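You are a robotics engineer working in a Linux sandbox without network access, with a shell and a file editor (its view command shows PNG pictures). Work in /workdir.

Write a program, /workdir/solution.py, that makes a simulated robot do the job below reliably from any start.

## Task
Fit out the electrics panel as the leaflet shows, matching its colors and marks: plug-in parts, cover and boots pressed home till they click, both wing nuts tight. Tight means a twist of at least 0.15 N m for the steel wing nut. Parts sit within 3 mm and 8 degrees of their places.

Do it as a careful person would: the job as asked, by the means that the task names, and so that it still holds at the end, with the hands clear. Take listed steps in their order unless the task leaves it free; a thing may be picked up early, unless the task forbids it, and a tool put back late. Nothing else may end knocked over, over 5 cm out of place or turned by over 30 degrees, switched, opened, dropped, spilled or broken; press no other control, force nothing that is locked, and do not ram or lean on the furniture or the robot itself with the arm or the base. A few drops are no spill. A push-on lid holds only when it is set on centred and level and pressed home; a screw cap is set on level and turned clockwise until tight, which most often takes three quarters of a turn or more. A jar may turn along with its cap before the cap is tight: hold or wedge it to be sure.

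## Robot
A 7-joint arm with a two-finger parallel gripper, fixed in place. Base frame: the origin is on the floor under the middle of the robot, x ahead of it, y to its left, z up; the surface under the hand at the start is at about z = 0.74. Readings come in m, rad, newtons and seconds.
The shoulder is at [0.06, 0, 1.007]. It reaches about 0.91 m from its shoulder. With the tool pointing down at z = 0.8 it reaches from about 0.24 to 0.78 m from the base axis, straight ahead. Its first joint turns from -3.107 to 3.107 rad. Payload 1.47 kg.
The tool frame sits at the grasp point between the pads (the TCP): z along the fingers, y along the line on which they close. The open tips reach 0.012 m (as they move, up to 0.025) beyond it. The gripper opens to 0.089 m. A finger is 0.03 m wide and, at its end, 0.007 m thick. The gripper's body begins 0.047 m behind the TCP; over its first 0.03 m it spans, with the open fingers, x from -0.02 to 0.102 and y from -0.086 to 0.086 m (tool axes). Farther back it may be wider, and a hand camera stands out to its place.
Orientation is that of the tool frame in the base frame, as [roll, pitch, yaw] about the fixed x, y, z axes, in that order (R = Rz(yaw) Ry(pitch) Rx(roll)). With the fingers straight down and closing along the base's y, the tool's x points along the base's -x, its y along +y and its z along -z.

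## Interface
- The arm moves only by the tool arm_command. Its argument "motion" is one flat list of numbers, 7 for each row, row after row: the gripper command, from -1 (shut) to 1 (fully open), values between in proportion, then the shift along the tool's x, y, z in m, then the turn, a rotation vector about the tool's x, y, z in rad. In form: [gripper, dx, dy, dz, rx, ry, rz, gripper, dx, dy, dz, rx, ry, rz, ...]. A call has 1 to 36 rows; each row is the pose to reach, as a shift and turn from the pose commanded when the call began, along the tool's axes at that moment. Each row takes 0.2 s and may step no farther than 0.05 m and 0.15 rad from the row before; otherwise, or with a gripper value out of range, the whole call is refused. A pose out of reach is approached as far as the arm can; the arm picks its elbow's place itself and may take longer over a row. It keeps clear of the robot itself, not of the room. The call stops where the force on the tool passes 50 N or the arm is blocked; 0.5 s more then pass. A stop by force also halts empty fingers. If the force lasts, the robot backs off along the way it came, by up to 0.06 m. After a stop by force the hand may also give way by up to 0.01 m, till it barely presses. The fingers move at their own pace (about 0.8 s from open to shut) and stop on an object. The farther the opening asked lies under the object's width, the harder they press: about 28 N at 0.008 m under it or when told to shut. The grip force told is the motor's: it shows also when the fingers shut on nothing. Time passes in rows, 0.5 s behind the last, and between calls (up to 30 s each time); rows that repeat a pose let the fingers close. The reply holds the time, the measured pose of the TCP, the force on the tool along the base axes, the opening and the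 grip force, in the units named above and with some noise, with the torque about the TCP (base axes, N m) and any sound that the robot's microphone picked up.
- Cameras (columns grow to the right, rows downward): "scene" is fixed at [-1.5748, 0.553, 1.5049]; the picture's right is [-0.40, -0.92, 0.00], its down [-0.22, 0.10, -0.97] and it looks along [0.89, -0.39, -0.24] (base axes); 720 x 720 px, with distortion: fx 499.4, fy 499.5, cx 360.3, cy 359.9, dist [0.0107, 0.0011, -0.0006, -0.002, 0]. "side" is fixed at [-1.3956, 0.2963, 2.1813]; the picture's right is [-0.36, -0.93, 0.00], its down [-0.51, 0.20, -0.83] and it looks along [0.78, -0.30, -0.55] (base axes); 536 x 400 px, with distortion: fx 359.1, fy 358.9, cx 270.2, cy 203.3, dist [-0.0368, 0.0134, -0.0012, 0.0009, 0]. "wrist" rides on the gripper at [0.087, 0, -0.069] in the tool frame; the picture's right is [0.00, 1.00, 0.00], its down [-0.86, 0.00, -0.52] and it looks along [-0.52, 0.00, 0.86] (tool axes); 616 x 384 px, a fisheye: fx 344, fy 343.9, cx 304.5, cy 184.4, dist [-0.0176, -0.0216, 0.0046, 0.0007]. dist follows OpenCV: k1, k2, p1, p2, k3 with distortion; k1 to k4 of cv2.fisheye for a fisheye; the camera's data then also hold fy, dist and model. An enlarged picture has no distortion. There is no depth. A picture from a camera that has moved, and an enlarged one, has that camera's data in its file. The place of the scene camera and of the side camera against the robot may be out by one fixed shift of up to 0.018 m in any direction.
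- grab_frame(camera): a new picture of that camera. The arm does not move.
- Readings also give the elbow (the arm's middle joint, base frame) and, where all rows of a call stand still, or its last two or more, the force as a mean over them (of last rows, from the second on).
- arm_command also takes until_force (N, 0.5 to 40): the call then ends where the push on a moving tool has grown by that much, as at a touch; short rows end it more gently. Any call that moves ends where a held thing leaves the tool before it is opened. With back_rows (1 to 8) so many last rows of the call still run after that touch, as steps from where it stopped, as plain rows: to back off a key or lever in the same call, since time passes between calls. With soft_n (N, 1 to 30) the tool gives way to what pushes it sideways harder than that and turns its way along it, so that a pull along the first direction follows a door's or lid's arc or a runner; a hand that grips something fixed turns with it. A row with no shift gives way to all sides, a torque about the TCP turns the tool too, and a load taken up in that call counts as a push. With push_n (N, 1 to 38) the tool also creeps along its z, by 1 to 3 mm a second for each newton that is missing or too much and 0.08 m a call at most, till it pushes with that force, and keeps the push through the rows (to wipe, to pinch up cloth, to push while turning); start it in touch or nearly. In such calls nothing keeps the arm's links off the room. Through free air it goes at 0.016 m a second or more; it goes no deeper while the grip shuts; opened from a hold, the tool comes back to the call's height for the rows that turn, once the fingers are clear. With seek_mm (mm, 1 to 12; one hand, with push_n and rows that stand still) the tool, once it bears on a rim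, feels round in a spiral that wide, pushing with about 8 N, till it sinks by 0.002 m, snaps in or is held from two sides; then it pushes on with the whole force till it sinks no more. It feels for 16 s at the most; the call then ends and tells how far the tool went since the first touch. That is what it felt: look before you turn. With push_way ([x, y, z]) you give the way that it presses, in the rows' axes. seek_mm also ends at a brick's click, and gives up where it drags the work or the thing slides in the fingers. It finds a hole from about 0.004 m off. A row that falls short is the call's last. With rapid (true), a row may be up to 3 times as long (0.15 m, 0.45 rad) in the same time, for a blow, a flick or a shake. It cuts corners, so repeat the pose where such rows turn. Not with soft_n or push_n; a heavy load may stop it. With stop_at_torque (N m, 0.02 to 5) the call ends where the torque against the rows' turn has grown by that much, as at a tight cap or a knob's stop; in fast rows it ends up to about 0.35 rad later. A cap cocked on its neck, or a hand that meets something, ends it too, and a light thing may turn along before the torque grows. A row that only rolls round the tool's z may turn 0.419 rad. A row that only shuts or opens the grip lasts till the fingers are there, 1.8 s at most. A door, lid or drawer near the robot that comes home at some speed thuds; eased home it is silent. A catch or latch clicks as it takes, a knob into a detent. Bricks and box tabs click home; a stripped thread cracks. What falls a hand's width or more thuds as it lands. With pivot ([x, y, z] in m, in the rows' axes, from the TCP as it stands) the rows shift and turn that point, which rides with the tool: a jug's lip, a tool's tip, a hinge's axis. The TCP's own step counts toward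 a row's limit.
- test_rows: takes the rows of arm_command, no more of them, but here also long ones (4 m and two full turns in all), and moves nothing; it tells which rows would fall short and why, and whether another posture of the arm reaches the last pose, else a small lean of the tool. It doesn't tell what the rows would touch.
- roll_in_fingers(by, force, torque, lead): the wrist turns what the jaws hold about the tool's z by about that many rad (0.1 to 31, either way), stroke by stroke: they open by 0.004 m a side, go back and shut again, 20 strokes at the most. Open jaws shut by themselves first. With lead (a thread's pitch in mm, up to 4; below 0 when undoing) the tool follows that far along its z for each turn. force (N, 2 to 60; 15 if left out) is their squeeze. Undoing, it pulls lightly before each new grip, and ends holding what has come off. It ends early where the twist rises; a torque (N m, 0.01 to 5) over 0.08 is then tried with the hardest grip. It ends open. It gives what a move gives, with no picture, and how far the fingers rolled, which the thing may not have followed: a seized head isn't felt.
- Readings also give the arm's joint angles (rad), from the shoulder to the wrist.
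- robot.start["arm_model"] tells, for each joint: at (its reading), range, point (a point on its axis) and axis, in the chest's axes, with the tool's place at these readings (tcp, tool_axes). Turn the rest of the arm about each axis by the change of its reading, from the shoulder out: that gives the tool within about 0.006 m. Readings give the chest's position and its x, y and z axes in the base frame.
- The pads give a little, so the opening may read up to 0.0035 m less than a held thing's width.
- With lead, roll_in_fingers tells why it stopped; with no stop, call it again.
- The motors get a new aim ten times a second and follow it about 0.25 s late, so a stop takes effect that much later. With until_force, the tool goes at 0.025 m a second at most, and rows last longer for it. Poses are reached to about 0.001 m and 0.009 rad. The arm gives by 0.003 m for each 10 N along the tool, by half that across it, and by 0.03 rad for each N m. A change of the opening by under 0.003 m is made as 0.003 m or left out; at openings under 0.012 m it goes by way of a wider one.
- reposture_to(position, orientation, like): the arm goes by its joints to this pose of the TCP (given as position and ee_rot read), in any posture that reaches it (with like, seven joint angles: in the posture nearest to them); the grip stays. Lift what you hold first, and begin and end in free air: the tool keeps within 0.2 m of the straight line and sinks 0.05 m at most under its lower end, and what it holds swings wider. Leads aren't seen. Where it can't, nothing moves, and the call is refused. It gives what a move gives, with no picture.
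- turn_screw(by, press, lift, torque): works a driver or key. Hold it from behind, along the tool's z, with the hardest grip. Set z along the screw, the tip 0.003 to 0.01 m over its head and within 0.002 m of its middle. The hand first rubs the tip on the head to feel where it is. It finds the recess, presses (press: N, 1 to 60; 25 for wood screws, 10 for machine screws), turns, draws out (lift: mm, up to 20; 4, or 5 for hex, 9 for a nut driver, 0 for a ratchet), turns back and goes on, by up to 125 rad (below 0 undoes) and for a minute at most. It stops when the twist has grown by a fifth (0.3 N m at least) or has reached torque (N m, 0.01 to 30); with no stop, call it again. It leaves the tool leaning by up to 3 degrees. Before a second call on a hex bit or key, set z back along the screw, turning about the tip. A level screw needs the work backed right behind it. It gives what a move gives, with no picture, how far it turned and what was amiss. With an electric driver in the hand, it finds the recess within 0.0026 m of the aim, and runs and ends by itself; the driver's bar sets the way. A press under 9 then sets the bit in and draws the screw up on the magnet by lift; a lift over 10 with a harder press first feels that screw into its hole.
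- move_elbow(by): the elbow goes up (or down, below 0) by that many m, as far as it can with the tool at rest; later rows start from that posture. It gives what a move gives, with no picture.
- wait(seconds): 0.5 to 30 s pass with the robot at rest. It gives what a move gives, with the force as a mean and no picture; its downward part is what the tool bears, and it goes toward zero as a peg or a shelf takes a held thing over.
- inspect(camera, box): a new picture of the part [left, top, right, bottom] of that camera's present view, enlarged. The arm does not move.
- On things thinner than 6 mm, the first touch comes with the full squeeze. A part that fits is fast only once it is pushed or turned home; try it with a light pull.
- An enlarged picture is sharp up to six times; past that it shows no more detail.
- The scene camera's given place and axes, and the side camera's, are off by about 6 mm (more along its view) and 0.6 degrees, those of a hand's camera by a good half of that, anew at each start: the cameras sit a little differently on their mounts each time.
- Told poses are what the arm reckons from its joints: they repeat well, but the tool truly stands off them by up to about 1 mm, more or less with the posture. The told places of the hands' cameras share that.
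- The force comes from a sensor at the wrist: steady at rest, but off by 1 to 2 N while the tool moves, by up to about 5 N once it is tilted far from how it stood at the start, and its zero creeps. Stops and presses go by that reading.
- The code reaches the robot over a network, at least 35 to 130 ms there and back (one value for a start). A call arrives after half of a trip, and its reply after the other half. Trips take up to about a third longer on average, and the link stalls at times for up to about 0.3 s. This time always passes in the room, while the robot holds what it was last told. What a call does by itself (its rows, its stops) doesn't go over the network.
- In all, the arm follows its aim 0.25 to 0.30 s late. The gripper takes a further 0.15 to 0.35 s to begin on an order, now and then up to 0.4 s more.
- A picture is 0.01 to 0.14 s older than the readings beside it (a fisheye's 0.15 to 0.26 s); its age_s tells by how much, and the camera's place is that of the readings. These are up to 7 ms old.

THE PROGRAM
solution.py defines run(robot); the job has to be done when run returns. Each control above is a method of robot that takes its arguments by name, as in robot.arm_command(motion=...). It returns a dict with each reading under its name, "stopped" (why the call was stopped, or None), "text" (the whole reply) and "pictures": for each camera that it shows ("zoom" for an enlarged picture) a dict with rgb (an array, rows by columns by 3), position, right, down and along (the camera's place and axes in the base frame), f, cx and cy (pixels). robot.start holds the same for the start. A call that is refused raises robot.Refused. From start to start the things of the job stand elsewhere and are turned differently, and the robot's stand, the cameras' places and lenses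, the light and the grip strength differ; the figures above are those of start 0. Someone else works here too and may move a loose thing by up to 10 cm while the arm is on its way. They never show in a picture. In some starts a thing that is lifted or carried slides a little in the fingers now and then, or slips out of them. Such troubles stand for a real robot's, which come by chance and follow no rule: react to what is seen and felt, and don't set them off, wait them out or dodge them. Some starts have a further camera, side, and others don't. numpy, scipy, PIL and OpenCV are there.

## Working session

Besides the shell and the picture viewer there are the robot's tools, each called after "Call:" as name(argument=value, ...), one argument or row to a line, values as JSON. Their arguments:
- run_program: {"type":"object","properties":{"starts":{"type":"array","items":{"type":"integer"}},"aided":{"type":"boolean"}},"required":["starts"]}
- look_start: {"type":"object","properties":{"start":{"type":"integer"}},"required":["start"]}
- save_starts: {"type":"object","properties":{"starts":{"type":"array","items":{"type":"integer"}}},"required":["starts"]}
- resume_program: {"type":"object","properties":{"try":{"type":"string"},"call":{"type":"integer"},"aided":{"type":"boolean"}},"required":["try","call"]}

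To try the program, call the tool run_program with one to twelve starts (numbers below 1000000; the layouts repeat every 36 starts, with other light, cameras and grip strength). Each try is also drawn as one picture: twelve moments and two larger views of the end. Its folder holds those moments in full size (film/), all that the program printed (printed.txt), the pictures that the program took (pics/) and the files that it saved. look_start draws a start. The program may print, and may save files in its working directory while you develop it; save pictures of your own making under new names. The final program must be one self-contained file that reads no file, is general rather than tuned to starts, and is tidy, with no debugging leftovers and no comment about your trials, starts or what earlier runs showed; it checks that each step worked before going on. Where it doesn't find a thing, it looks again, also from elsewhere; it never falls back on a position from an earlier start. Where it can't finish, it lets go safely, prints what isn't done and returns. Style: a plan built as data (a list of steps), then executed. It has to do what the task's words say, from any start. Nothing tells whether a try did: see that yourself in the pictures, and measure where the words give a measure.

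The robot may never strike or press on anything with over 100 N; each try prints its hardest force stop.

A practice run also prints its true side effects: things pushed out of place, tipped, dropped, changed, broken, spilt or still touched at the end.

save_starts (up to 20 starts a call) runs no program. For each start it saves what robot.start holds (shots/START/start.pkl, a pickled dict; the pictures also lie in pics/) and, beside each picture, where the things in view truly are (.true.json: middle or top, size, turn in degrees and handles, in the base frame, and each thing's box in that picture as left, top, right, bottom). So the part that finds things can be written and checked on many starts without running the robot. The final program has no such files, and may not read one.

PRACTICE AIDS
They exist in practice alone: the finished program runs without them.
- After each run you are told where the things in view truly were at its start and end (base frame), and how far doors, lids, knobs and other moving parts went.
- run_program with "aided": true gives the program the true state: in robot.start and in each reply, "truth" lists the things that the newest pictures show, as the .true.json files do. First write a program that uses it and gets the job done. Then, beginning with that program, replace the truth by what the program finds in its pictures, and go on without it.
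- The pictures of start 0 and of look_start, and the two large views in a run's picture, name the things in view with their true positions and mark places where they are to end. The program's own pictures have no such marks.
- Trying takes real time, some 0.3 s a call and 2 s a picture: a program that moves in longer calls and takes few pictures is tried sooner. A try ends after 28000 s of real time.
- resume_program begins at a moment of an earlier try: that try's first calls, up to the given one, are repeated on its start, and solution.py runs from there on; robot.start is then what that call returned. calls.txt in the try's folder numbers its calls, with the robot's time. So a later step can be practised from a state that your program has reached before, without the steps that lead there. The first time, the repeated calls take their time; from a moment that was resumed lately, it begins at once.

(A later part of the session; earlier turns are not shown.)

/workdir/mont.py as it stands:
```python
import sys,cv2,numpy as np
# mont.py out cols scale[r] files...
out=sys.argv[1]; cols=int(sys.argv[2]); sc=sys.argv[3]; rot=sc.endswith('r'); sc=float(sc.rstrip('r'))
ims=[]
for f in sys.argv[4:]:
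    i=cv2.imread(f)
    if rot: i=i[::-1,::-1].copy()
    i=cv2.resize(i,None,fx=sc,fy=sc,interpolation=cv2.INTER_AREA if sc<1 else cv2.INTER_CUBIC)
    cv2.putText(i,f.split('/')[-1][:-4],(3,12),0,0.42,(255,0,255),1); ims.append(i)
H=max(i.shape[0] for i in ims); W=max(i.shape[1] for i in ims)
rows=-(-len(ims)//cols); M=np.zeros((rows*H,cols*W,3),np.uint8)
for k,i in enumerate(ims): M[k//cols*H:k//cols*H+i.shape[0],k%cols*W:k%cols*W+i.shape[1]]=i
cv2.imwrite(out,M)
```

View /workdir/m.png

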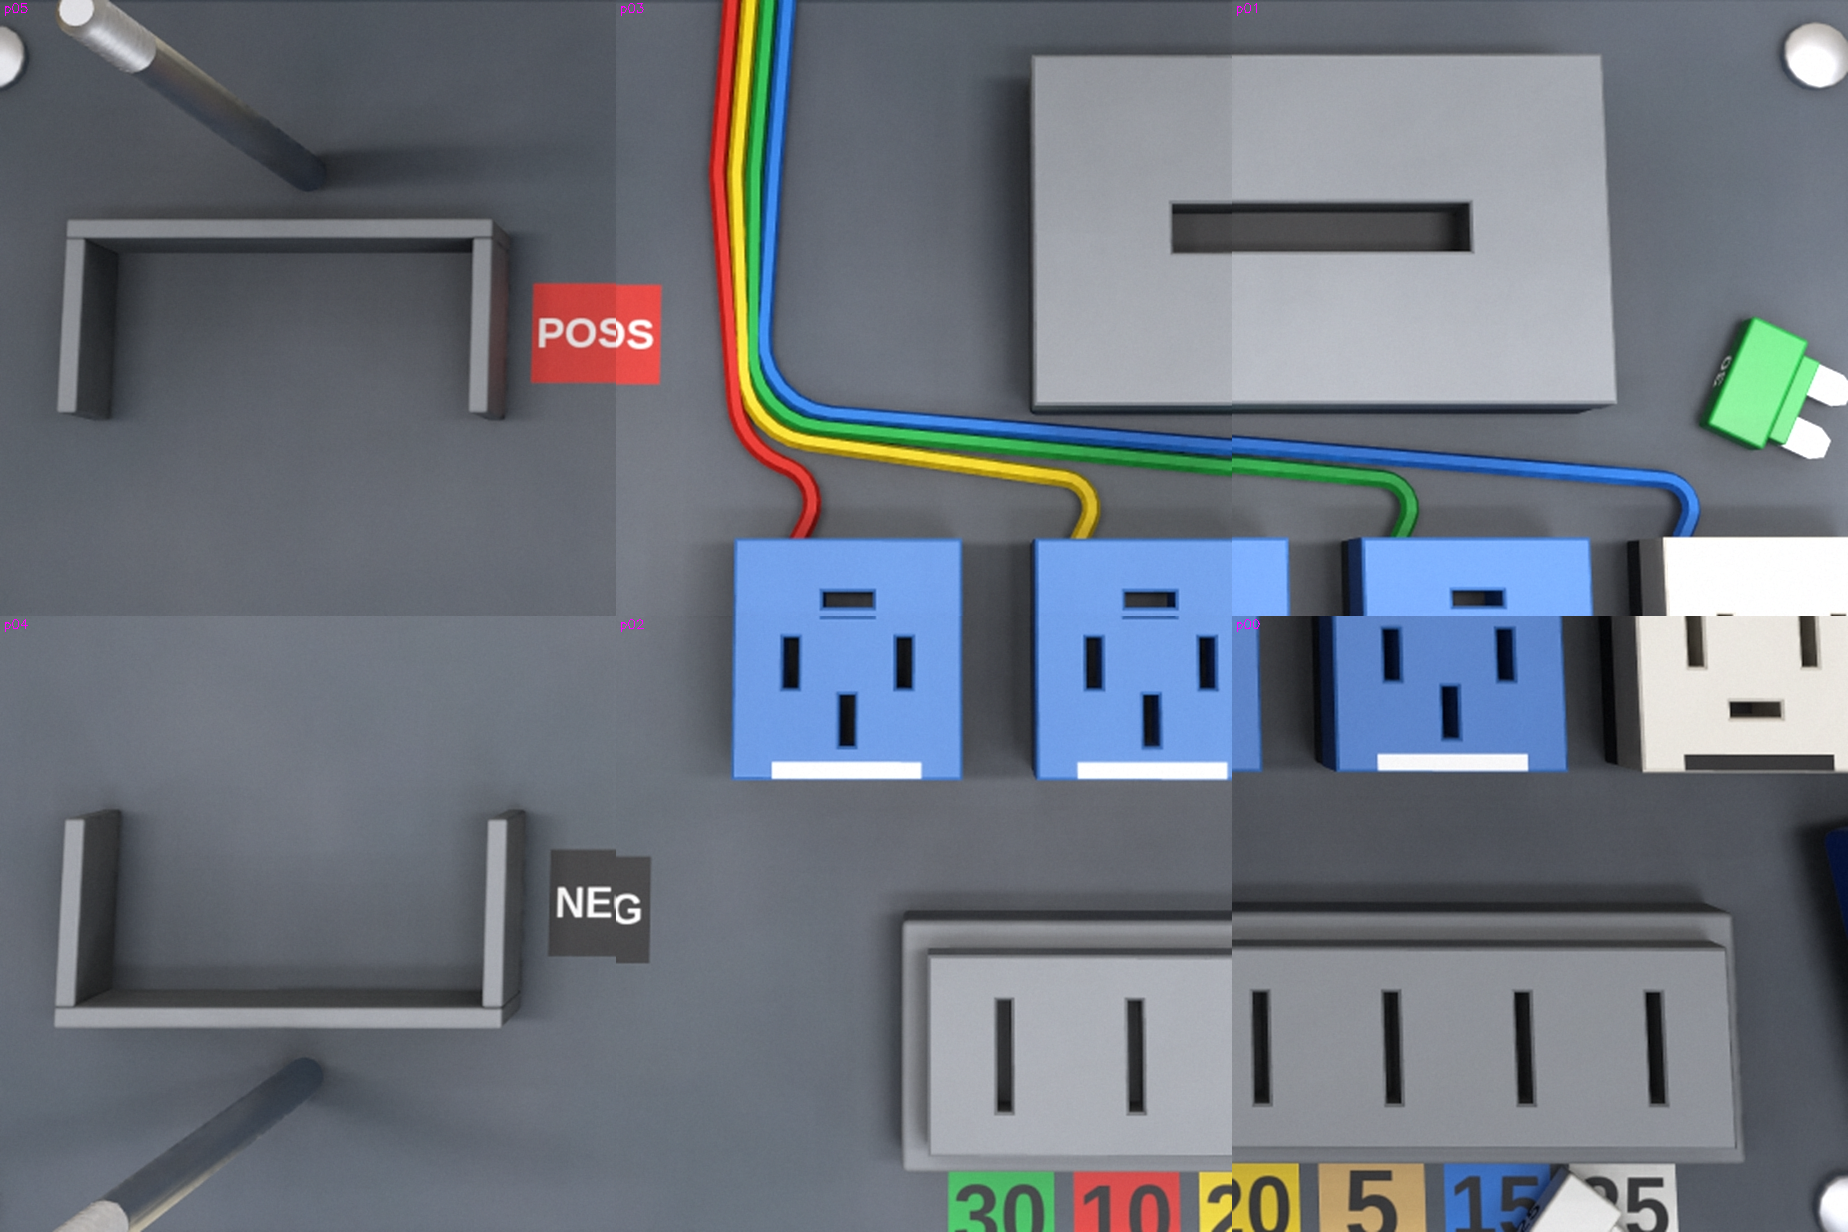

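View /workdir/m2.png

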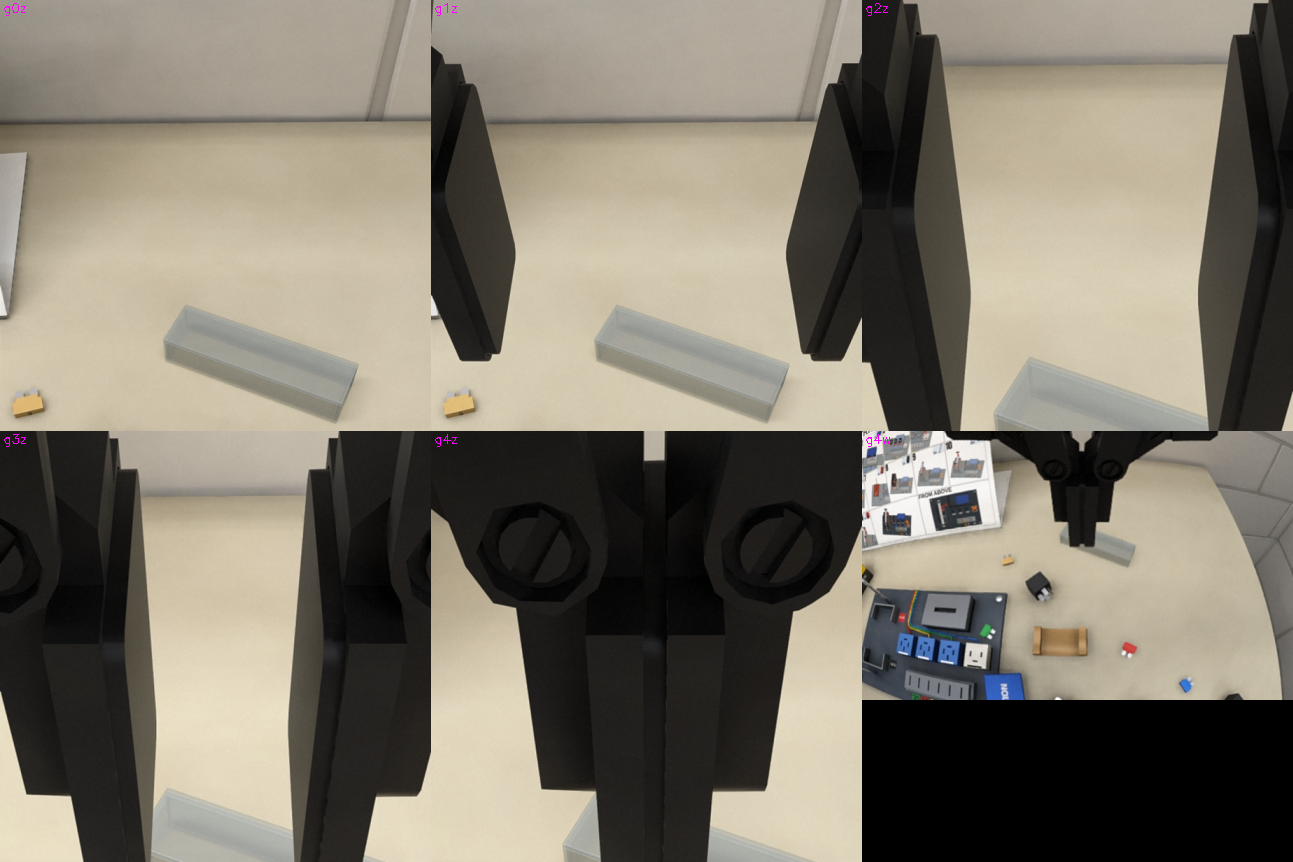

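```bash
cd /workdir/runs/008_start1; python3 ../../mont.py ../../m.png 3 0.9r p15.png p13.png p11.png p14.png p12.png p10.png
```

```text
(no output)
```

View /workdir/m.png

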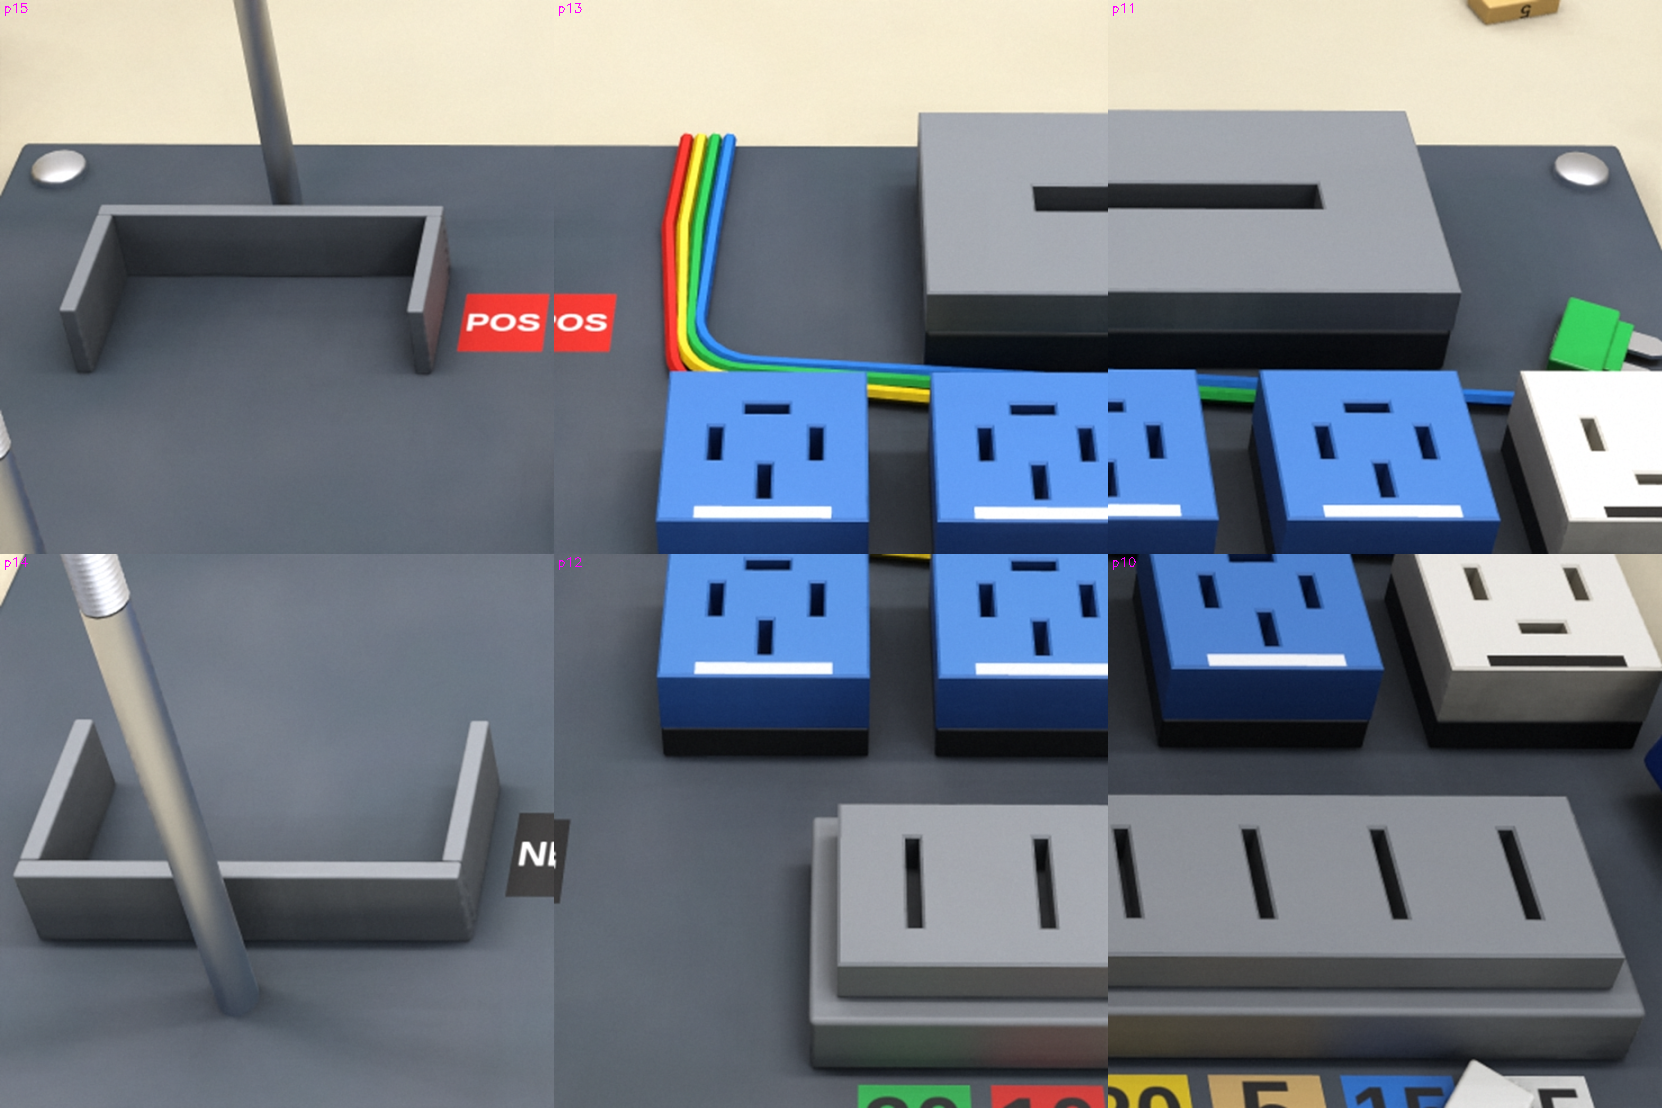

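```bash
cd /workdir; cat > tri.py <<'E'
import pickle,numpy as np
def load(f): return pickle.load(open(f,'rb'))
def ray(P,u,v):
    d=P['right']*(u-P['cx'])/P['f']+P['down']*(v-P['cy'])/P['f']+P['along']; return P['position'],d/np.linalg.norm(d)
def tri(rs):
    A=sum(np.eye(3)-np.outer(d,d) for o,d in rs); b=sum((np.eye(3)-np.outer(d,d))@o for o,d in rs); X=np.linalg.solve(A,b)
    return X,max(np.linalg.norm(np.cross(X-o,d)) for o,d in rs)
E
python3 - <<'E'
import sys; sys.path.insert(0,'/workdir')
from tri import *
def R(view,X,Y):
    s=1 if view==0 else 0.9; w=616*s if view==0 else 554
    c,r=int(X//w),int(Y//w); j=[[5,3,1],[4,2,0]][r][c]
    P=load(f'/workdir/runs/008_start1/p{view}{j}.pkl')
    return ray(P,615-(X-c*w)/s,615-(Y-r*w)/s)
pts=dict(ignFL=((1032,56),(919,113)),ignNL=((1032,403),(924,292)),ignFR=((1601,56),(1406,112)),ignNR=((1616,402),(1459,292)),
 slotFL=((1170,201),(1032,185)),slotNR=((1473,252),(1324,209)),
 s1FL=((735,541),(670,373)),s1NL=((733,778),(657,677)),s1NR=((962,778),(869,677)),s2NL=((1034,779),(934,678)),s3NR=((1566,770),(1383,669)),s3NL=((1336,770),(1171,668)),fNL=((1644,771),(1453,669)),
 hFc=((847,600),(767,409)),hL=((791,662),(716,599)),hR=((904,662),(817,599)),hN=((847,720),(765,637)),stripeFL=((772,762),(695,663)),stripeNR=((921,778),(832,674)),
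 fhL=((1696,642),(1476,584)),fhR=((1809,641),(1575,584)),fhN=((1756,709),(1542,628)),
 fbFL=((929,954),(838,805)),fbNL=((930,1154),(838,963)),fbNR=((1737,1146),(1622,956)),lgNL=((904,1168),(811,1020)),lgFL=((904,921),(814,818)),lgNR=((1744,1160),(1643,1013)),
 sl1F=((1004,997),(913,837)),sl1N=((1004,1115),(914,928)),sl2F=((1135,997),(1043,838)),sl6F=((1655,990),(1506,828)),sl6N=((1659,1106),(1535,920)),
 trFL=((67,220),(101,206)),trFR=((492,220),(442,207)),trFLe=((58,411),(62,310)),trFLi=((76,411),(76,310)),trNL=((55,1026),(16,877)),trNR=((501,1026),(459,878)),trNLe=((66,820),(75,721)),
 screwFR=((1817,56),(1581,168)),POSFL=((534,284),(467,294)),POSNR=((661,383),(611,351)),rodF=((310,176),(286,215)),rodN=((305,1074),(237,1003)),lab1=((948,1172),(860,1086)),lab1R=((1053,1172),(969,1086)),lab2=((1075,1173),(992,1087)))
for n,(a,b) in pts.items():
    X,e=tri([R(0,*a),R(1,*b)]); print(n,np.round((X-[0.47,-0.035,0.74])*1000,1),round(e*1000,1))
P=load('/workdir/runs/008_start1/p00.pkl'); print({k:v for k,v in P.items() if k not in('rgb','truth')})
P=load('/workdir/runs/008_start1/p0w.pkl'); print({k:v for k,v in P.items() if k not in('rgb','truth')})
E
```

```text
ignFL [ 84.1 -16.8  25.4] 0.3
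ignNL [ 30.7 -16.2  25.7] 0.1
ignFR [  83.7 -100.3   25.3] 0.5
ignNR [ 30.5 -99.9  25.2] 0.2
slotFL [ 61.4 -37.7  25.4] 0.3
slotNR [ 53.3 -79.3  25.5] 0.3
s1FL [10.2 28.1 25.4] 0.2
s1NL [-23.1  28.1  25.1] 0.0
s1NR [-23.1  -5.5  25.3] 0.1
s2NL [-23.2 -15.9  25.2] 0.0
s3NR [-23.1 -94.8  25.3] 0.2
s3NL [-23.1 -61.1  25.4] 0.2
fNL [ -23.3 -106.    25.5] 0.1
hFc [ 1.5 11.3 25.5] 0.2
hL [-6.3 19.6 25.4] 0.2
hR [-6.3  2.9 25.5] 0.1
hN [-14.7  11.3  25.4] 0.2
stripeFL [-20.7  22.3  25.8] 0.1
stripeNR [-23.    0.4  25.9] 0.1
fhL [  -4.7 -114.6   25.5] 0.1
fhR [  -4.5 -131.2   25.5] 0.0
fhN [ -14.4 -122.9   25.4] 0.0
fbFL [-48.1  -0.6  24.9] 0.0
fbNL [-75.6  -0.6  25.4] 0.0
fbNR [ -75.7 -116.6   25.1] 0.1
lgNL [-79.4   3.2  17.4] 0.0
lgFL [-44.4   3.1  17.2] 0.1
lgNR [ -79.4 -120.4   17. ] 0.0
sl1F [-54.  -11.5  25.2] 0.1
sl1N [-70.2 -11.3  25.8] 0.0
sl2F [-54.1 -30.6  25. ] 0.2
sl6F [ -54.2 -106.1   25.4] 0.1
sl6N [ -70.1 -105.8   25.5] 0.1
trFL [ 59.2 127.2  21.6] 0.3
trFR [59.1 61.9 21.6] 0.1
trFLe [ 29.8 126.9  21.7] 0.4
trFLi [ 29.8 124.2  21.7] 0.3
trNL [-59.6 127.2  21.2] 0.3
trNR [-59.6  62.1  21.2] 0.2
trNLe [-30.3 127.3  21.3] 0.1
screwFR [  87.9 -140.     7.7] 0.4
POSFL [51.3 57.7  6.3] 0.2
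POSNR [35.6 41.6  6.2] 0.2
rodF [67.7 93.7 12.1] 0.8
rodN [-69.6  95.1   4.4] 0.1
lab1 [-82.5  -3.6   5.9] 0.2
lab1R [-82.5 -19.2   5.9] 0.0
lab2 [-82.7 -22.5   5.9] 0.0
{'position': array([ 0.4704, -0.0357,  1.1099]), 'right': array([0.0012, 1.    , 0.0036]), 'down': array([ 0.988 , -0.0017,  0.154 ]), 'along': array([ 0.154 ,  0.0033, -0.988 ]), 'f': 2297.9, 'cx': 930.5, 'cy': 980.8, 'age_s': 0.231, 'tcp': array([ 0.5239, -0.0354,  1.0129]), 'R': array([[-9.24527236e-01, -2.23439851e-04, -3.81115913e-01],
       [-1.47245287e-03,  9.99994459e-01,  2.98566428e-03],
       [ 3.81113134e-01,  3.32150316e-03, -9.24522443e-01]])}
{'position': array([ 0.4704, -0.0359,  1.11  ]), 'right': array([0.001 , 1.    , 0.0034]), 'down': array([ 0.9881, -0.0015,  0.1538]), 'along': array([ 0.1538,  0.0031, -0.9881]), 'f': 344.0, 'cx': 304.5, 'cy': 184.4, 'fy': 343.9, 'dist': array([-0.0176, -0.0216,  0.0046,  0.0007]), 'model': 'fisheye', 'age_s': 0.247, 'tcp': array([ 0.5239, -0.0354,  1.0129]), 'R': array([[-9.24527236e-01, -2.23439851e-04, -3.81115913e-01],
       [-1.47245287e-03,  9.99994459e-01,  2.98566428e-03],
       [ 3.81113134e-01,  3.32150316e-03, -9.24522443e-01]])}
```

```bash
cd /workdir; mkdir -p src
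cat > src/10_geom.py <<'E'
import itertools

import cv2
import numpy as np
from scipy import ndimage
from scipy.spatial.transform import Rotation

X, Y, Z = np.eye(3)
DEG = np.pi / 180


# ---------------------------------------------------------------- geometry

def unit(v):
    v = np.asarray(v, float)
    return v / np.maximum(np.linalg.norm(v, axis=-1, keepdims=True), 1e-12)


def shift(*offset):
    T = np.eye(4)
    T[:3, 3] = np.ravel(offset)
    return T


def spin(rotvec):
    T = np.eye(4)
    T[:3, :3] = cv2.Rodrigues(np.asarray(rotvec, float))[0]
    return T


def frame(x, z, origin=(0, 0, 0)):
    T = shift(origin)
    T[:3, :3] = np.column_stack([x, np.cross(z, x), z])
    return T


def inverse(T):
    out = np.eye(4)
    out[:3, :3] = T[:3, :3].T
    out[:3, 3] = -T[:3, :3].T @ T[:3, 3]
    return out


def carry(T, points):
    return np.asarray(points, float) @ T[:3, :3].T + T[:3, 3]


def rotvec(R):
    return Rotation.from_matrix(R[:3, :3]).as_rotvec()


def apart(A, B):
    """Distance and angle between two poses."""
    return np.linalg.norm(A[:3, 3] - B[:3, 3]), np.linalg.norm(rotvec(A[:3, :3].T @ B[:3, :3]))


def heading(v):
    return np.arctan2(v[1], v[0])


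def level(angle):
    return np.array([np.cos(angle), np.sin(angle), 0.0])


def rectangle(x, y, length, width):
    return np.array([(-1, -1), (1, -1), (1, 1), (-1, 1)]) * (length / 2, width / 2) + (x, y)


def separation(first, second):
    """Gaps between two sets of boxes (centres, axes, half sizes), below zero where they overlap."""
    (ca, Ra, ha), (cb, Rb, hb) = first, second
    R = np.einsum('aki,bkj->abij', Ra, Rb)
    size = np.abs(R)
    t = np.einsum('aki,abk->abi', Ra, cb[None] - ca[:, None])
    ha, hb = ha[:, None], hb[None]
    own = np.abs(t) - ha - (size * hb[:, :, None]).sum(3)
    other = np.abs((R * t[..., None]).sum(2)) - hb - (size * ha[..., None]).sum(2)
    u, v = [1, 2, 0], [2, 0, 1]
    span = (np.abs(t[..., v, None] * R[:, :, u] - t[..., u, None] * R[:, :, v])
            - ha[..., u, None] * size[:, :, v] - ha[..., v, None] * size[:, :, u]
            - hb[:, :, None, u] * size[..., v] - hb[:, :, None, v] * size[..., u])
    sine = np.sqrt(np.maximum(1 - R ** 2, 0))
    crossed = np.where(sine > 0.02, span / np.maximum(sine, 0.02), -np.inf)
    return np.maximum(np.maximum(own.max(2), other.max(2)), crossed.max((2, 3)))


def joined(sets):
    return tuple(np.concatenate(column) for column in zip(*sets))


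class Shape:
    """A rigid thing made of convex prisms: its edges, painted faces and bounding boxes."""

    def __init__(self, step):
        self.step = step
        self.edges, self.spots, self.solids, self.cases, self.corners = [], [], [], [], []

    def _line(self, at, a, b, side, face, radius=0.0, kind=0, inset=0.8):
        length = np.linalg.norm(b - a)
        if length < 1.2:
            return
        inset = min(inset + radius * (kind == 0), length / 2)
        count = max(1, round((length - 2 * inset) / self.step))
        along = (b - a) / length
        for s in inset + (np.arange(count) + 0.5) / count * (length - 2 * inset):
            axes = [at[:3, :3] @ v for v in (along, side, face)]
            self.edges.append([*carry(at, a + along * s), *np.ravel(axes), radius, kind])

    def _paint(self, at, corners, normal, paint):
        if paint is None:
            return
        middle = corners.mean(0)
        for point in [middle] + [middle + 0.6 * (c - middle) for c in corners]:
            self.spots.append((carry(at, point), at[:3, :3] @ normal, paint))

    def prism(self, outline, low, high, paint=None, bevel=0.0, at=np.eye(4), radius=0.0, seen=True):
        outline = np.column_stack([outline, np.zeros(len(outline))])
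        following = np.roll(outline, -1, 0)
        sides = unit(np.cross(following - outline, Z))
        for a, b, side, before in zip(outline, following, sides, np.roll(sides, 1, 0)):
            if not seen:
                break
            for z, face in ((high - bevel, Z), (low + bevel, -Z)):
                lift = z * Z - bevel * side
                self._line(at, a + lift, b + lift, side, face, bevel, inset=0.0 if radius else 0.8)
            if not radius:
                corner = a - bevel * (side + before) / (1 + side @ before)
                self._line(at, corner + low * Z, corner + high * Z, side, before, bevel)
            wall = np.array([a + low * Z, b + low * Z, b + high * Z, a + high * Z])
            self._paint(at, wall[:0] if False else wall, side, paint)
        if radius and seen:
            for kind in (1, -1):
                middle = outline.mean(0)
                self._line(at, middle + (low + bevel) * Z, middle + (high - bevel) * Z, Z, Z, radius, kind)
        self._paint(at, outline + high * Z, Z, paint)
        self._paint(at, outline + low * Z, -Z, paint)
        normals = np.vstack([sides, Z, -Z]) @ at[:3, :3].T
        offsets = np.r_[(sides * outline).sum(1), high, -low] + normals @ at[:3, 3]
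        self.solids.append(np.column_stack([normals, offsets - 0.45 * bevel - 0.05]))
        points = np.vstack([outline + low * Z, outline + high * Z])
        self.corners.append(carry(at, points))
        least, most = points.min(0), points.max(0)
        self.cases.append((carry(at, (least + most) / 2), at[:3, :3], (most - least) / 2))
        return self

    def box(self, x, y, length, width, low, high, paint=None, **options):
        return self.prism(rectangle(x, y, length, width), low, high, paint, **options)

    def cylinder(self, x, y, radius, low, high, paint=None, **options):
        count = 24 if radius > 6 else 12
        angles = np.arange(count) * 2 * np.pi / count
        outline = np.column_stack([np.cos(angles), np.sin(angles)]) * radius * (1 + 3 / count ** 2) + (x, y)
        return self.prism(outline, low, high, paint, radius=radius, **options)

    def mark(self, outline, z, paint=None, at=np.eye(4)):
        outline = np.column_stack([outline, np.full(len(outline), z)])
        for a, b in zip(outline, np.roll(outline, -1, 0)):
            self._line(at, a, b, Z, Z, inset=0.3)
        self._paint(at, outline + 0.1 * Z, Z, paint)
        return self

    def done(self):
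        self.planes = np.vstack(self.solids)
        self.first_plane = np.cumsum([0] + [len(s) for s in self.solids[:-1]])
        self.edges = np.array(self.edges).reshape(-1, 14)
        self.hull = np.vstack(self.corners)
        self.middle = (self.hull.min(0) + self.hull.max(0)) / 2
        self.radius = np.linalg.norm(self.hull - self.middle, axis=1).max()
        self.cases = tuple(np.array(column) for column in zip(*self.cases))
        if self.spots:
            self.spots = tuple(np.array(column) for column in zip(*self.spots))
        return self

    def boxes(self, T):
        centres, axes, halves = self.cases
        return carry(T, centres), T[:3, :3] @ axes, halves

    def hides(self, T, points, eye):
        """Which points this shape, at pose T, hides from the eye."""
        back = inverse(T)
        normals, offsets = self.planes[:, :3], self.planes[:, 3]
        start = carry(back, points) @ normals.T - offsets
        end = normals @ carry(back, eye) - offsets
        with np.errstate(divide='ignore', invalid='ignore'):
            crossing = start / (start - end)
        enter = np.where(start > 0, np.where(end < 0, crossing, 2.0), 0.0)
        leave = np.where((start <= 0) & (end > 0), crossing, 1.0)
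        enter = np.maximum.reduceat(enter, self.first_plane, axis=1)
        return (enter < np.minimum.reduceat(leave, self.first_plane, axis=1)).any(1)

    def outline(self, T, eye, others=()):
        """Points and directions of the edges that the eye sees, and which of them are silhouette."""
        edges = self.edges
        point, along, side, face = (edges[:, i:i + 3] for i in (0, 3, 6, 9))
        radius, kind = edges[:, 12:13], edges[:, 13]
        sight = unit(carry(inverse(T), eye) - point)
        front, top = (side * sight).sum(1) > 0.06, (face * sight).sum(1) > 0.06
        outward = unit(np.cross(along, sight))
        outward *= np.where(kind != 0, kind, np.sign((outward * (side + face)).sum(1)))[:, None]
        crease = front & top & (kind == 0)
        outward[crease] = unit(side + face)[crease]
        keep = front | top | (kind != 0)
        point = (point + radius * outward)[keep]
        probe = carry(T, point + 0.15 * outward[keep] + 0.3 * sight[keep])
        free = np.ones(len(probe), bool)
        for shape, pose in [(self, T), *others]:
            free &= ~shape.hides(pose, probe, eye)
        return carry(T, point[free]), along[keep][free] @ T[:3, :3].T, ~crease[keep][free]
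E
sed -i 's/wall\[:0\] if False else wall/wall/' src/10_geom.py
cat > src/30_vision.py <<'E'


# ---------------------------------------------------------------- pictures

class View:
    """An undistorted picture with the pose of the camera that took it."""

    def __init__(self, picture, mount=np.eye(4), cover=()):
        self.rgb = np.asarray(picture['rgb'], np.float32)
        axes = np.column_stack([picture['right'], picture['down'], picture['along']])
        self.told = shift(np.asarray(picture['position']) * 1000)
        self.told[:3, :3] = Rotation.from_matrix(axes).as_matrix()
        self.focal, self.centre = picture['f'], np.array([picture['cx'], picture['cy']])
        self.cover = list(cover)
        self.layers = {}
        self.remount(mount)

    def remount(self, mount):
        self.pose = self.told @ mount
        self.eye = self.pose[:3, 3]

    def project(self, points):
        local = (points - self.eye) @ self.pose[:3, :3]
        return local[..., :2] / np.maximum(local[..., 2:], 1.0) * self.focal + self.centre

    def rays(self, pixels):
        flat = (np.asarray(pixels, float) - self.centre) / self.focal
        return np.concatenate([flat, np.ones_like(flat[..., :1])], -1) @ self.pose[:3, :3].T

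    def ground(self, pixels, height):
        rays = self.rays(pixels)
        return self.eye + rays * ((height - self.eye[2]) / np.minimum(rays[..., 2:], -1e-3))

    def scale(self, point):
        """Pixels to the millimetre at a point."""
        return self.focal / max((point - self.eye) @ self.pose[:3, 2], 1.0)

    def holds(self, pixels, border=2):
        size = np.array(self.rgb.shape[1::-1])
        return ((pixels > border) & (pixels < size - 1 - border)).all(-1)

    def slopes(self, blur):
        """Colour gradients; the root evens them out between dark and bright things."""
        blur = 2 ** (round(2 * np.log2(np.clip(blur, 1, 12))) / 2)
        if blur not in self.layers:
            soft = cv2.GaussianBlur(16 * np.sqrt(self.rgb + 8), (0, 0), blur)
            self.layers[blur] = [cv2.Sobel(soft, cv2.CV_32F, *d) * (blur / 8) for d in ((1, 0), (0, 1))]
        return self.layers[blur]

    def contrast(self, pixels, normals, blur):
        """Strength of the edges that cross the normals at these pixels."""
        dx, dy = (sample(layer, pixels) for layer in self.slopes(blur))
        nx, ny = normals[..., :1], normals[..., 1:]
        across = np.linalg.norm(dx * nx + dy * ny, axis=-1)
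        return np.maximum(across - 1.5 * np.linalg.norm(dy * nx - dx * ny, axis=-1), 0)

    def edges(self, shape, T, others=()):
        points, along, outer = shape.outline(T, self.eye, [*self.cover, *others])
        pixels = self.project(points)
        tangent = unit(self.project(points + 0.1 * along) - pixels)
        keep = self.holds(pixels, 4)
        return points[keep], pixels[keep], (tangent[:, ::-1] * (1, -1))[keep], outer[keep]


def sample(image, pixels):
    flat = np.asarray(pixels, np.float32).reshape(-1, 2)
    count = len(flat)
    flat = np.resize(flat, (count // 1024 + 1, 1024, 2))
    values = cv2.remap(image, flat, None, cv2.INTER_LINEAR, borderMode=cv2.BORDER_REPLICATE)
    return values.reshape(-1, *image.shape[2:])[:count].reshape(pixels.shape[:-1] + image.shape[2:])


def match_edges(view, shape, T, reach, others=()):
    """Pairs the model's edges with the picture's: points, lever rows (mm to mm), offsets and weights."""
    points, pixels, normals, outer = view.edges(shape, T, others)
    if not len(points):
        return np.zeros((0, 3)), np.zeros((0, 3)), np.zeros(0), np.zeros(0)
    scale = view.scale(points.mean(0))
    width = max(reach * scale, 2.0)
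    steps = np.linspace(-width, width, 21)
    line = pixels[:, None] + normals[:, None] * steps[:, None]
    strength = view.contrast(line, normals[:, None], width / 6)
    peak = (strength[:, 1:-1] >= strength[:, :-2]) & (strength[:, 1:-1] > strength[:, 2:])
    merit = peak * np.sqrt(strength[:, 1:-1]) * np.exp(-1.2 * (steps[1:-1] / width) ** 2)
    rows, best = np.arange(len(points)), merit.argmax(1) + 1
    before, at, after = (strength[rows, best + k] for k in (-1, 0, 1))
    offset = steps[best] + 0.5 * (after - before) / np.maximum(2 * at - before - after, 1e-6) * width / 10
    weight = (merit.max(1) > 0) * at ** 2 / (at ** 2 + 25) * np.where(outer, 1.0, 0.6)
    local = (points - view.eye) @ view.pose[:3, :3]
    rows = np.column_stack([normals, -(normals * local[:, :2]).sum(1) / local[:, 2]])
    rows = rows * view.focal / local[:, 2:] / scale @ view.pose[:3, :3].T
    return points, rows, np.clip(offset, -width, width) / scale, weight


def robust_step(rows, offsets, weights, reach, prior, drift):
    """Least squares that drops outliers; the prior pulls the unknowns toward -drift."""
    step = np.zeros(rows.shape[1])
    for limit in (1.2, 0.8, 0.6, 0.5):
        trust = weights * np.maximum(1 - ((offsets - rows @ step) / (limit * reach)) ** 2, 0) ** 2
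        trust /= (0.3 + 0.5 * reach) ** 2
        step = np.linalg.solve(rows.T @ (rows * trust[:, None]) + prior,
                               rows.T @ (trust * offsets) - prior @ drift)
    return step


def fit(shape, T, views, slack, reaches=(3, 2, 1, 0.6, 0.4), others=(), axes=np.eye(3)):
    """Moves a pose until its edges lie on those in the views.

    The slack tells how far it may shift (mm) along and turn (degrees) about the given axes.
    """
    prior = np.diag(1 / (np.array(slack) * [1, 1, 1, DEG, DEG, DEG]) ** 2)
    drift = np.zeros(6)
    for reach in reaches:
        middle = carry(T, shape.middle)
        points, rows, offsets, weights = joined([match_edges(v, shape, T, reach, others) for v in views])
        rows = np.hstack([rows @ axes, np.cross(points - middle, rows) @ axes])
        step = robust_step(rows, offsets, weights, reach, prior, drift)
        drift += step
        T = shift(middle + axes @ step[:3]) @ spin(axes @ step[3:]) @ shift(-middle) @ T
    return T


def edge_score(shape, T, views, others=(), blur=0.25):
    """The share of a model's visible edges that the views show."""
    found = total = 0.0
    for view in views:
        points, pixels, normals, outer = view.edges(shape, T, others)
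        if len(points):
            strength = view.contrast(pixels, normals, blur * view.scale(points.mean(0)))
            weight = np.where(outer, 1.0, 0.4)
            found += weight @ (strength ** 2 / (strength ** 2 + 12))
            total += weight.sum()
    return found / (total + 3)


def fit_mount(sightings, mount, T, reaches):
    """Finds how the camera sits on its mount together with the pose of the panel."""
    prior = np.diag(1 / np.array([50, 50, 50, 0.002, 0.002, 1, 8, 8, 8, 0.02, 0.02, 0.02]) ** 2)
    for reach in reaches:
        blocks = []
        for view, shape, held in sightings:
            view.remount(mount)
            points, rows, offsets, weights = match_edges(view, shape, T if held is None else held, reach)
            axes = view.pose[:3, :3]
            panel = np.hstack([rows, np.cross(points - T[:3, 3], rows)]) * (held is None)
            camera = -np.hstack([rows @ axes, np.cross(points - view.eye, rows) @ axes])
            blocks.append((np.hstack([panel, camera]), offsets, weights))
        drift = np.r_[0, 0, 0, np.cross(Z, T[:3, 2])[:2], 0, mount[:3, 3], rotvec(mount)]
        step = robust_step(*joined(blocks), reach, prior, drift)
        T = shift(T[:3, 3] + step[:3]) @ spin(step[3:6]) @ shift(-T[:3, 3]) @ T
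        mount = mount @ shift(step[6:9]) @ spin(step[9:])
    for view, _, _ in sightings:
        view.remount(mount)
    return mount, T
E
cat > src/20_models.py <<'E'


# ---------------------------------------------------------------- the kit (mm)

def panel_shape():
    s = Shape(3.0).box(0, 0, 200, 304, 0, 6, bevel=0.8)
    s.box(57.6, -58.5, 53.7, 84, 6, 25.3)
    for k in range(4):
        y = 11.4 - 45 * k
        s.box(-6.4, y, 33.8, 33.8, 6, 25.3).mark(rectangle(-22, y, 2.4, 22), 25.6)
    s.box(-62.2, -58.9, 28, 116.6, 17.2, 25.3).box(-62.2, -58.9, 35.3, 124.2, 6, 17.2, bevel=0.5)
    for k in range(6):
        s.mark(rectangle(-90.5, -11.4 - 19 * k, 15.7, 15.7), 6.1)
    for side in (1, -1):
        s.box(side * 58.2, 95, 3, 65.5, 6, 21.3).cylinder(side * 70, 95, 3, 6, 115)
        s.mark(rectangle(side * 43.7, 49.9, 16, 16), 6.1)
        for y in (63.8, 126.2):
            s.box(side * 43.3, y, 26.8, 3, 6, 21.3)
    return s.done()


PANEL = panel_shape()
E
cat > dev.py <<'E'
import glob,pickle,sys,time
for _f in sorted(glob.glob('/workdir/src/[0-9]*.py')): exec(compile(open(_f).read(),_f,'exec'))
np.set_printoptions(precision=2,suppress=True,linewidth=160)
def load(f): return pickle.load(open(f,'rb'))
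def overlay(v,items,others=(),gain=1):
    im=np.ascontiguousarray((255*(v.rgb/255)**(1/gain)).astype(np.uint8)[:,:,::-1])
    for shape,T in items:
        p,px,n,o=v.edges(shape,T,others)
        for q,k in zip(px,o): cv2.circle(im,tuple(np.round(q*8).astype(int)),9,(255,0,255) if k else (0,255,0),-1,cv2.LINE_AA,3)
    return im
def sheet(ims,cols,out='/workdir/m.png',sc=1,rot=False):
    ims=[cv2.resize(i[::-1,::-1] if rot else i,None,fx=sc,fy=sc,interpolation=cv2.INTER_AREA) for i in ims]
    H=max(i.shape[0] for i in ims); W=max(i.shape[1] for i in ims)
    M=np.zeros((-(-len(ims)//cols)*H,cols*W,3),np.uint8)
    for k,i in enumerate(ims): M[k//cols*H:k//cols*H+i.shape[0],k%cols*W:k%cols*W+i.shape[1]]=i
    cv2.imwrite(out,M)
def show(T): return 'p=%s r=%s'%(T[:3,3].round(2),(Rotation.from_matrix(T[:3,:3]).as_euler('xyz')/DEG).round(2))
E
cat > t1.py <<'E'
exec(open('/workdir/dev.py').read())
V={(k,j):View(load(f'runs/008_start1/p{k}{j}.pkl')) for k in range(6) for j in range(6)}
T=shift(470,-35,740)
t=time.time()
mount,T=fit_mount([(v,PANEL,None) for v in V.values()],np.eye(4),T,(5,4,3,2,1.5,1,0.7,0.5))
print(time.time()-t,show(mount),show(T))
for k in range(6):
    vs=[V[k,j] for j in range(6)]
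    T2=fit(PANEL,T,vs,(5,5,5,1,1,1),(1,0.6,0.4,0.4)); print(k,show(inverse(T)@T2),edge_score(PANEL,T2,vs))
sheet([overlay(V[2,j],[(PANEL,T)]) for j in (5,3,1,4,2,0)],3,rot=True,sc=0.9)
pickle.dump((mount,T),open('cal1.pkl','wb'))
E
python3 t1.py
```

```text
3.5766632556915283 p=[-0.4   1.23 -0.65] r=[ 0.01  0.33 -0.01] p=[470.93 -33.3  740.34] r=[ 0.07 -0.02  0.1 ]
0 p=[-0.03  0.37 -0.91] r=[ 0.4   0.1  -0.02] 0.8235945664311197
1 p=[-0.03 -0.06  0.26] r=[ 0.03 -0.11  0.09] 0.8209463302092528
2 p=[-0.16 -0.21  0.24] r=[ 0.1  -0.    0.08] 0.7560854199544881
3 p=[ 0.16 -0.18 -0.2 ] r=[ 0.01 -0.09 -0.05] 0.7549025149880707
4 p=[ 0.35 -0.35 -0.57] r=[-0.08 -0.12 -0.05] 0.7510419884243991
5 p=[ 0.16 -0.21 -0.47] r=[-0.12 -0.13 -0.04] 0.7601008719794533
```

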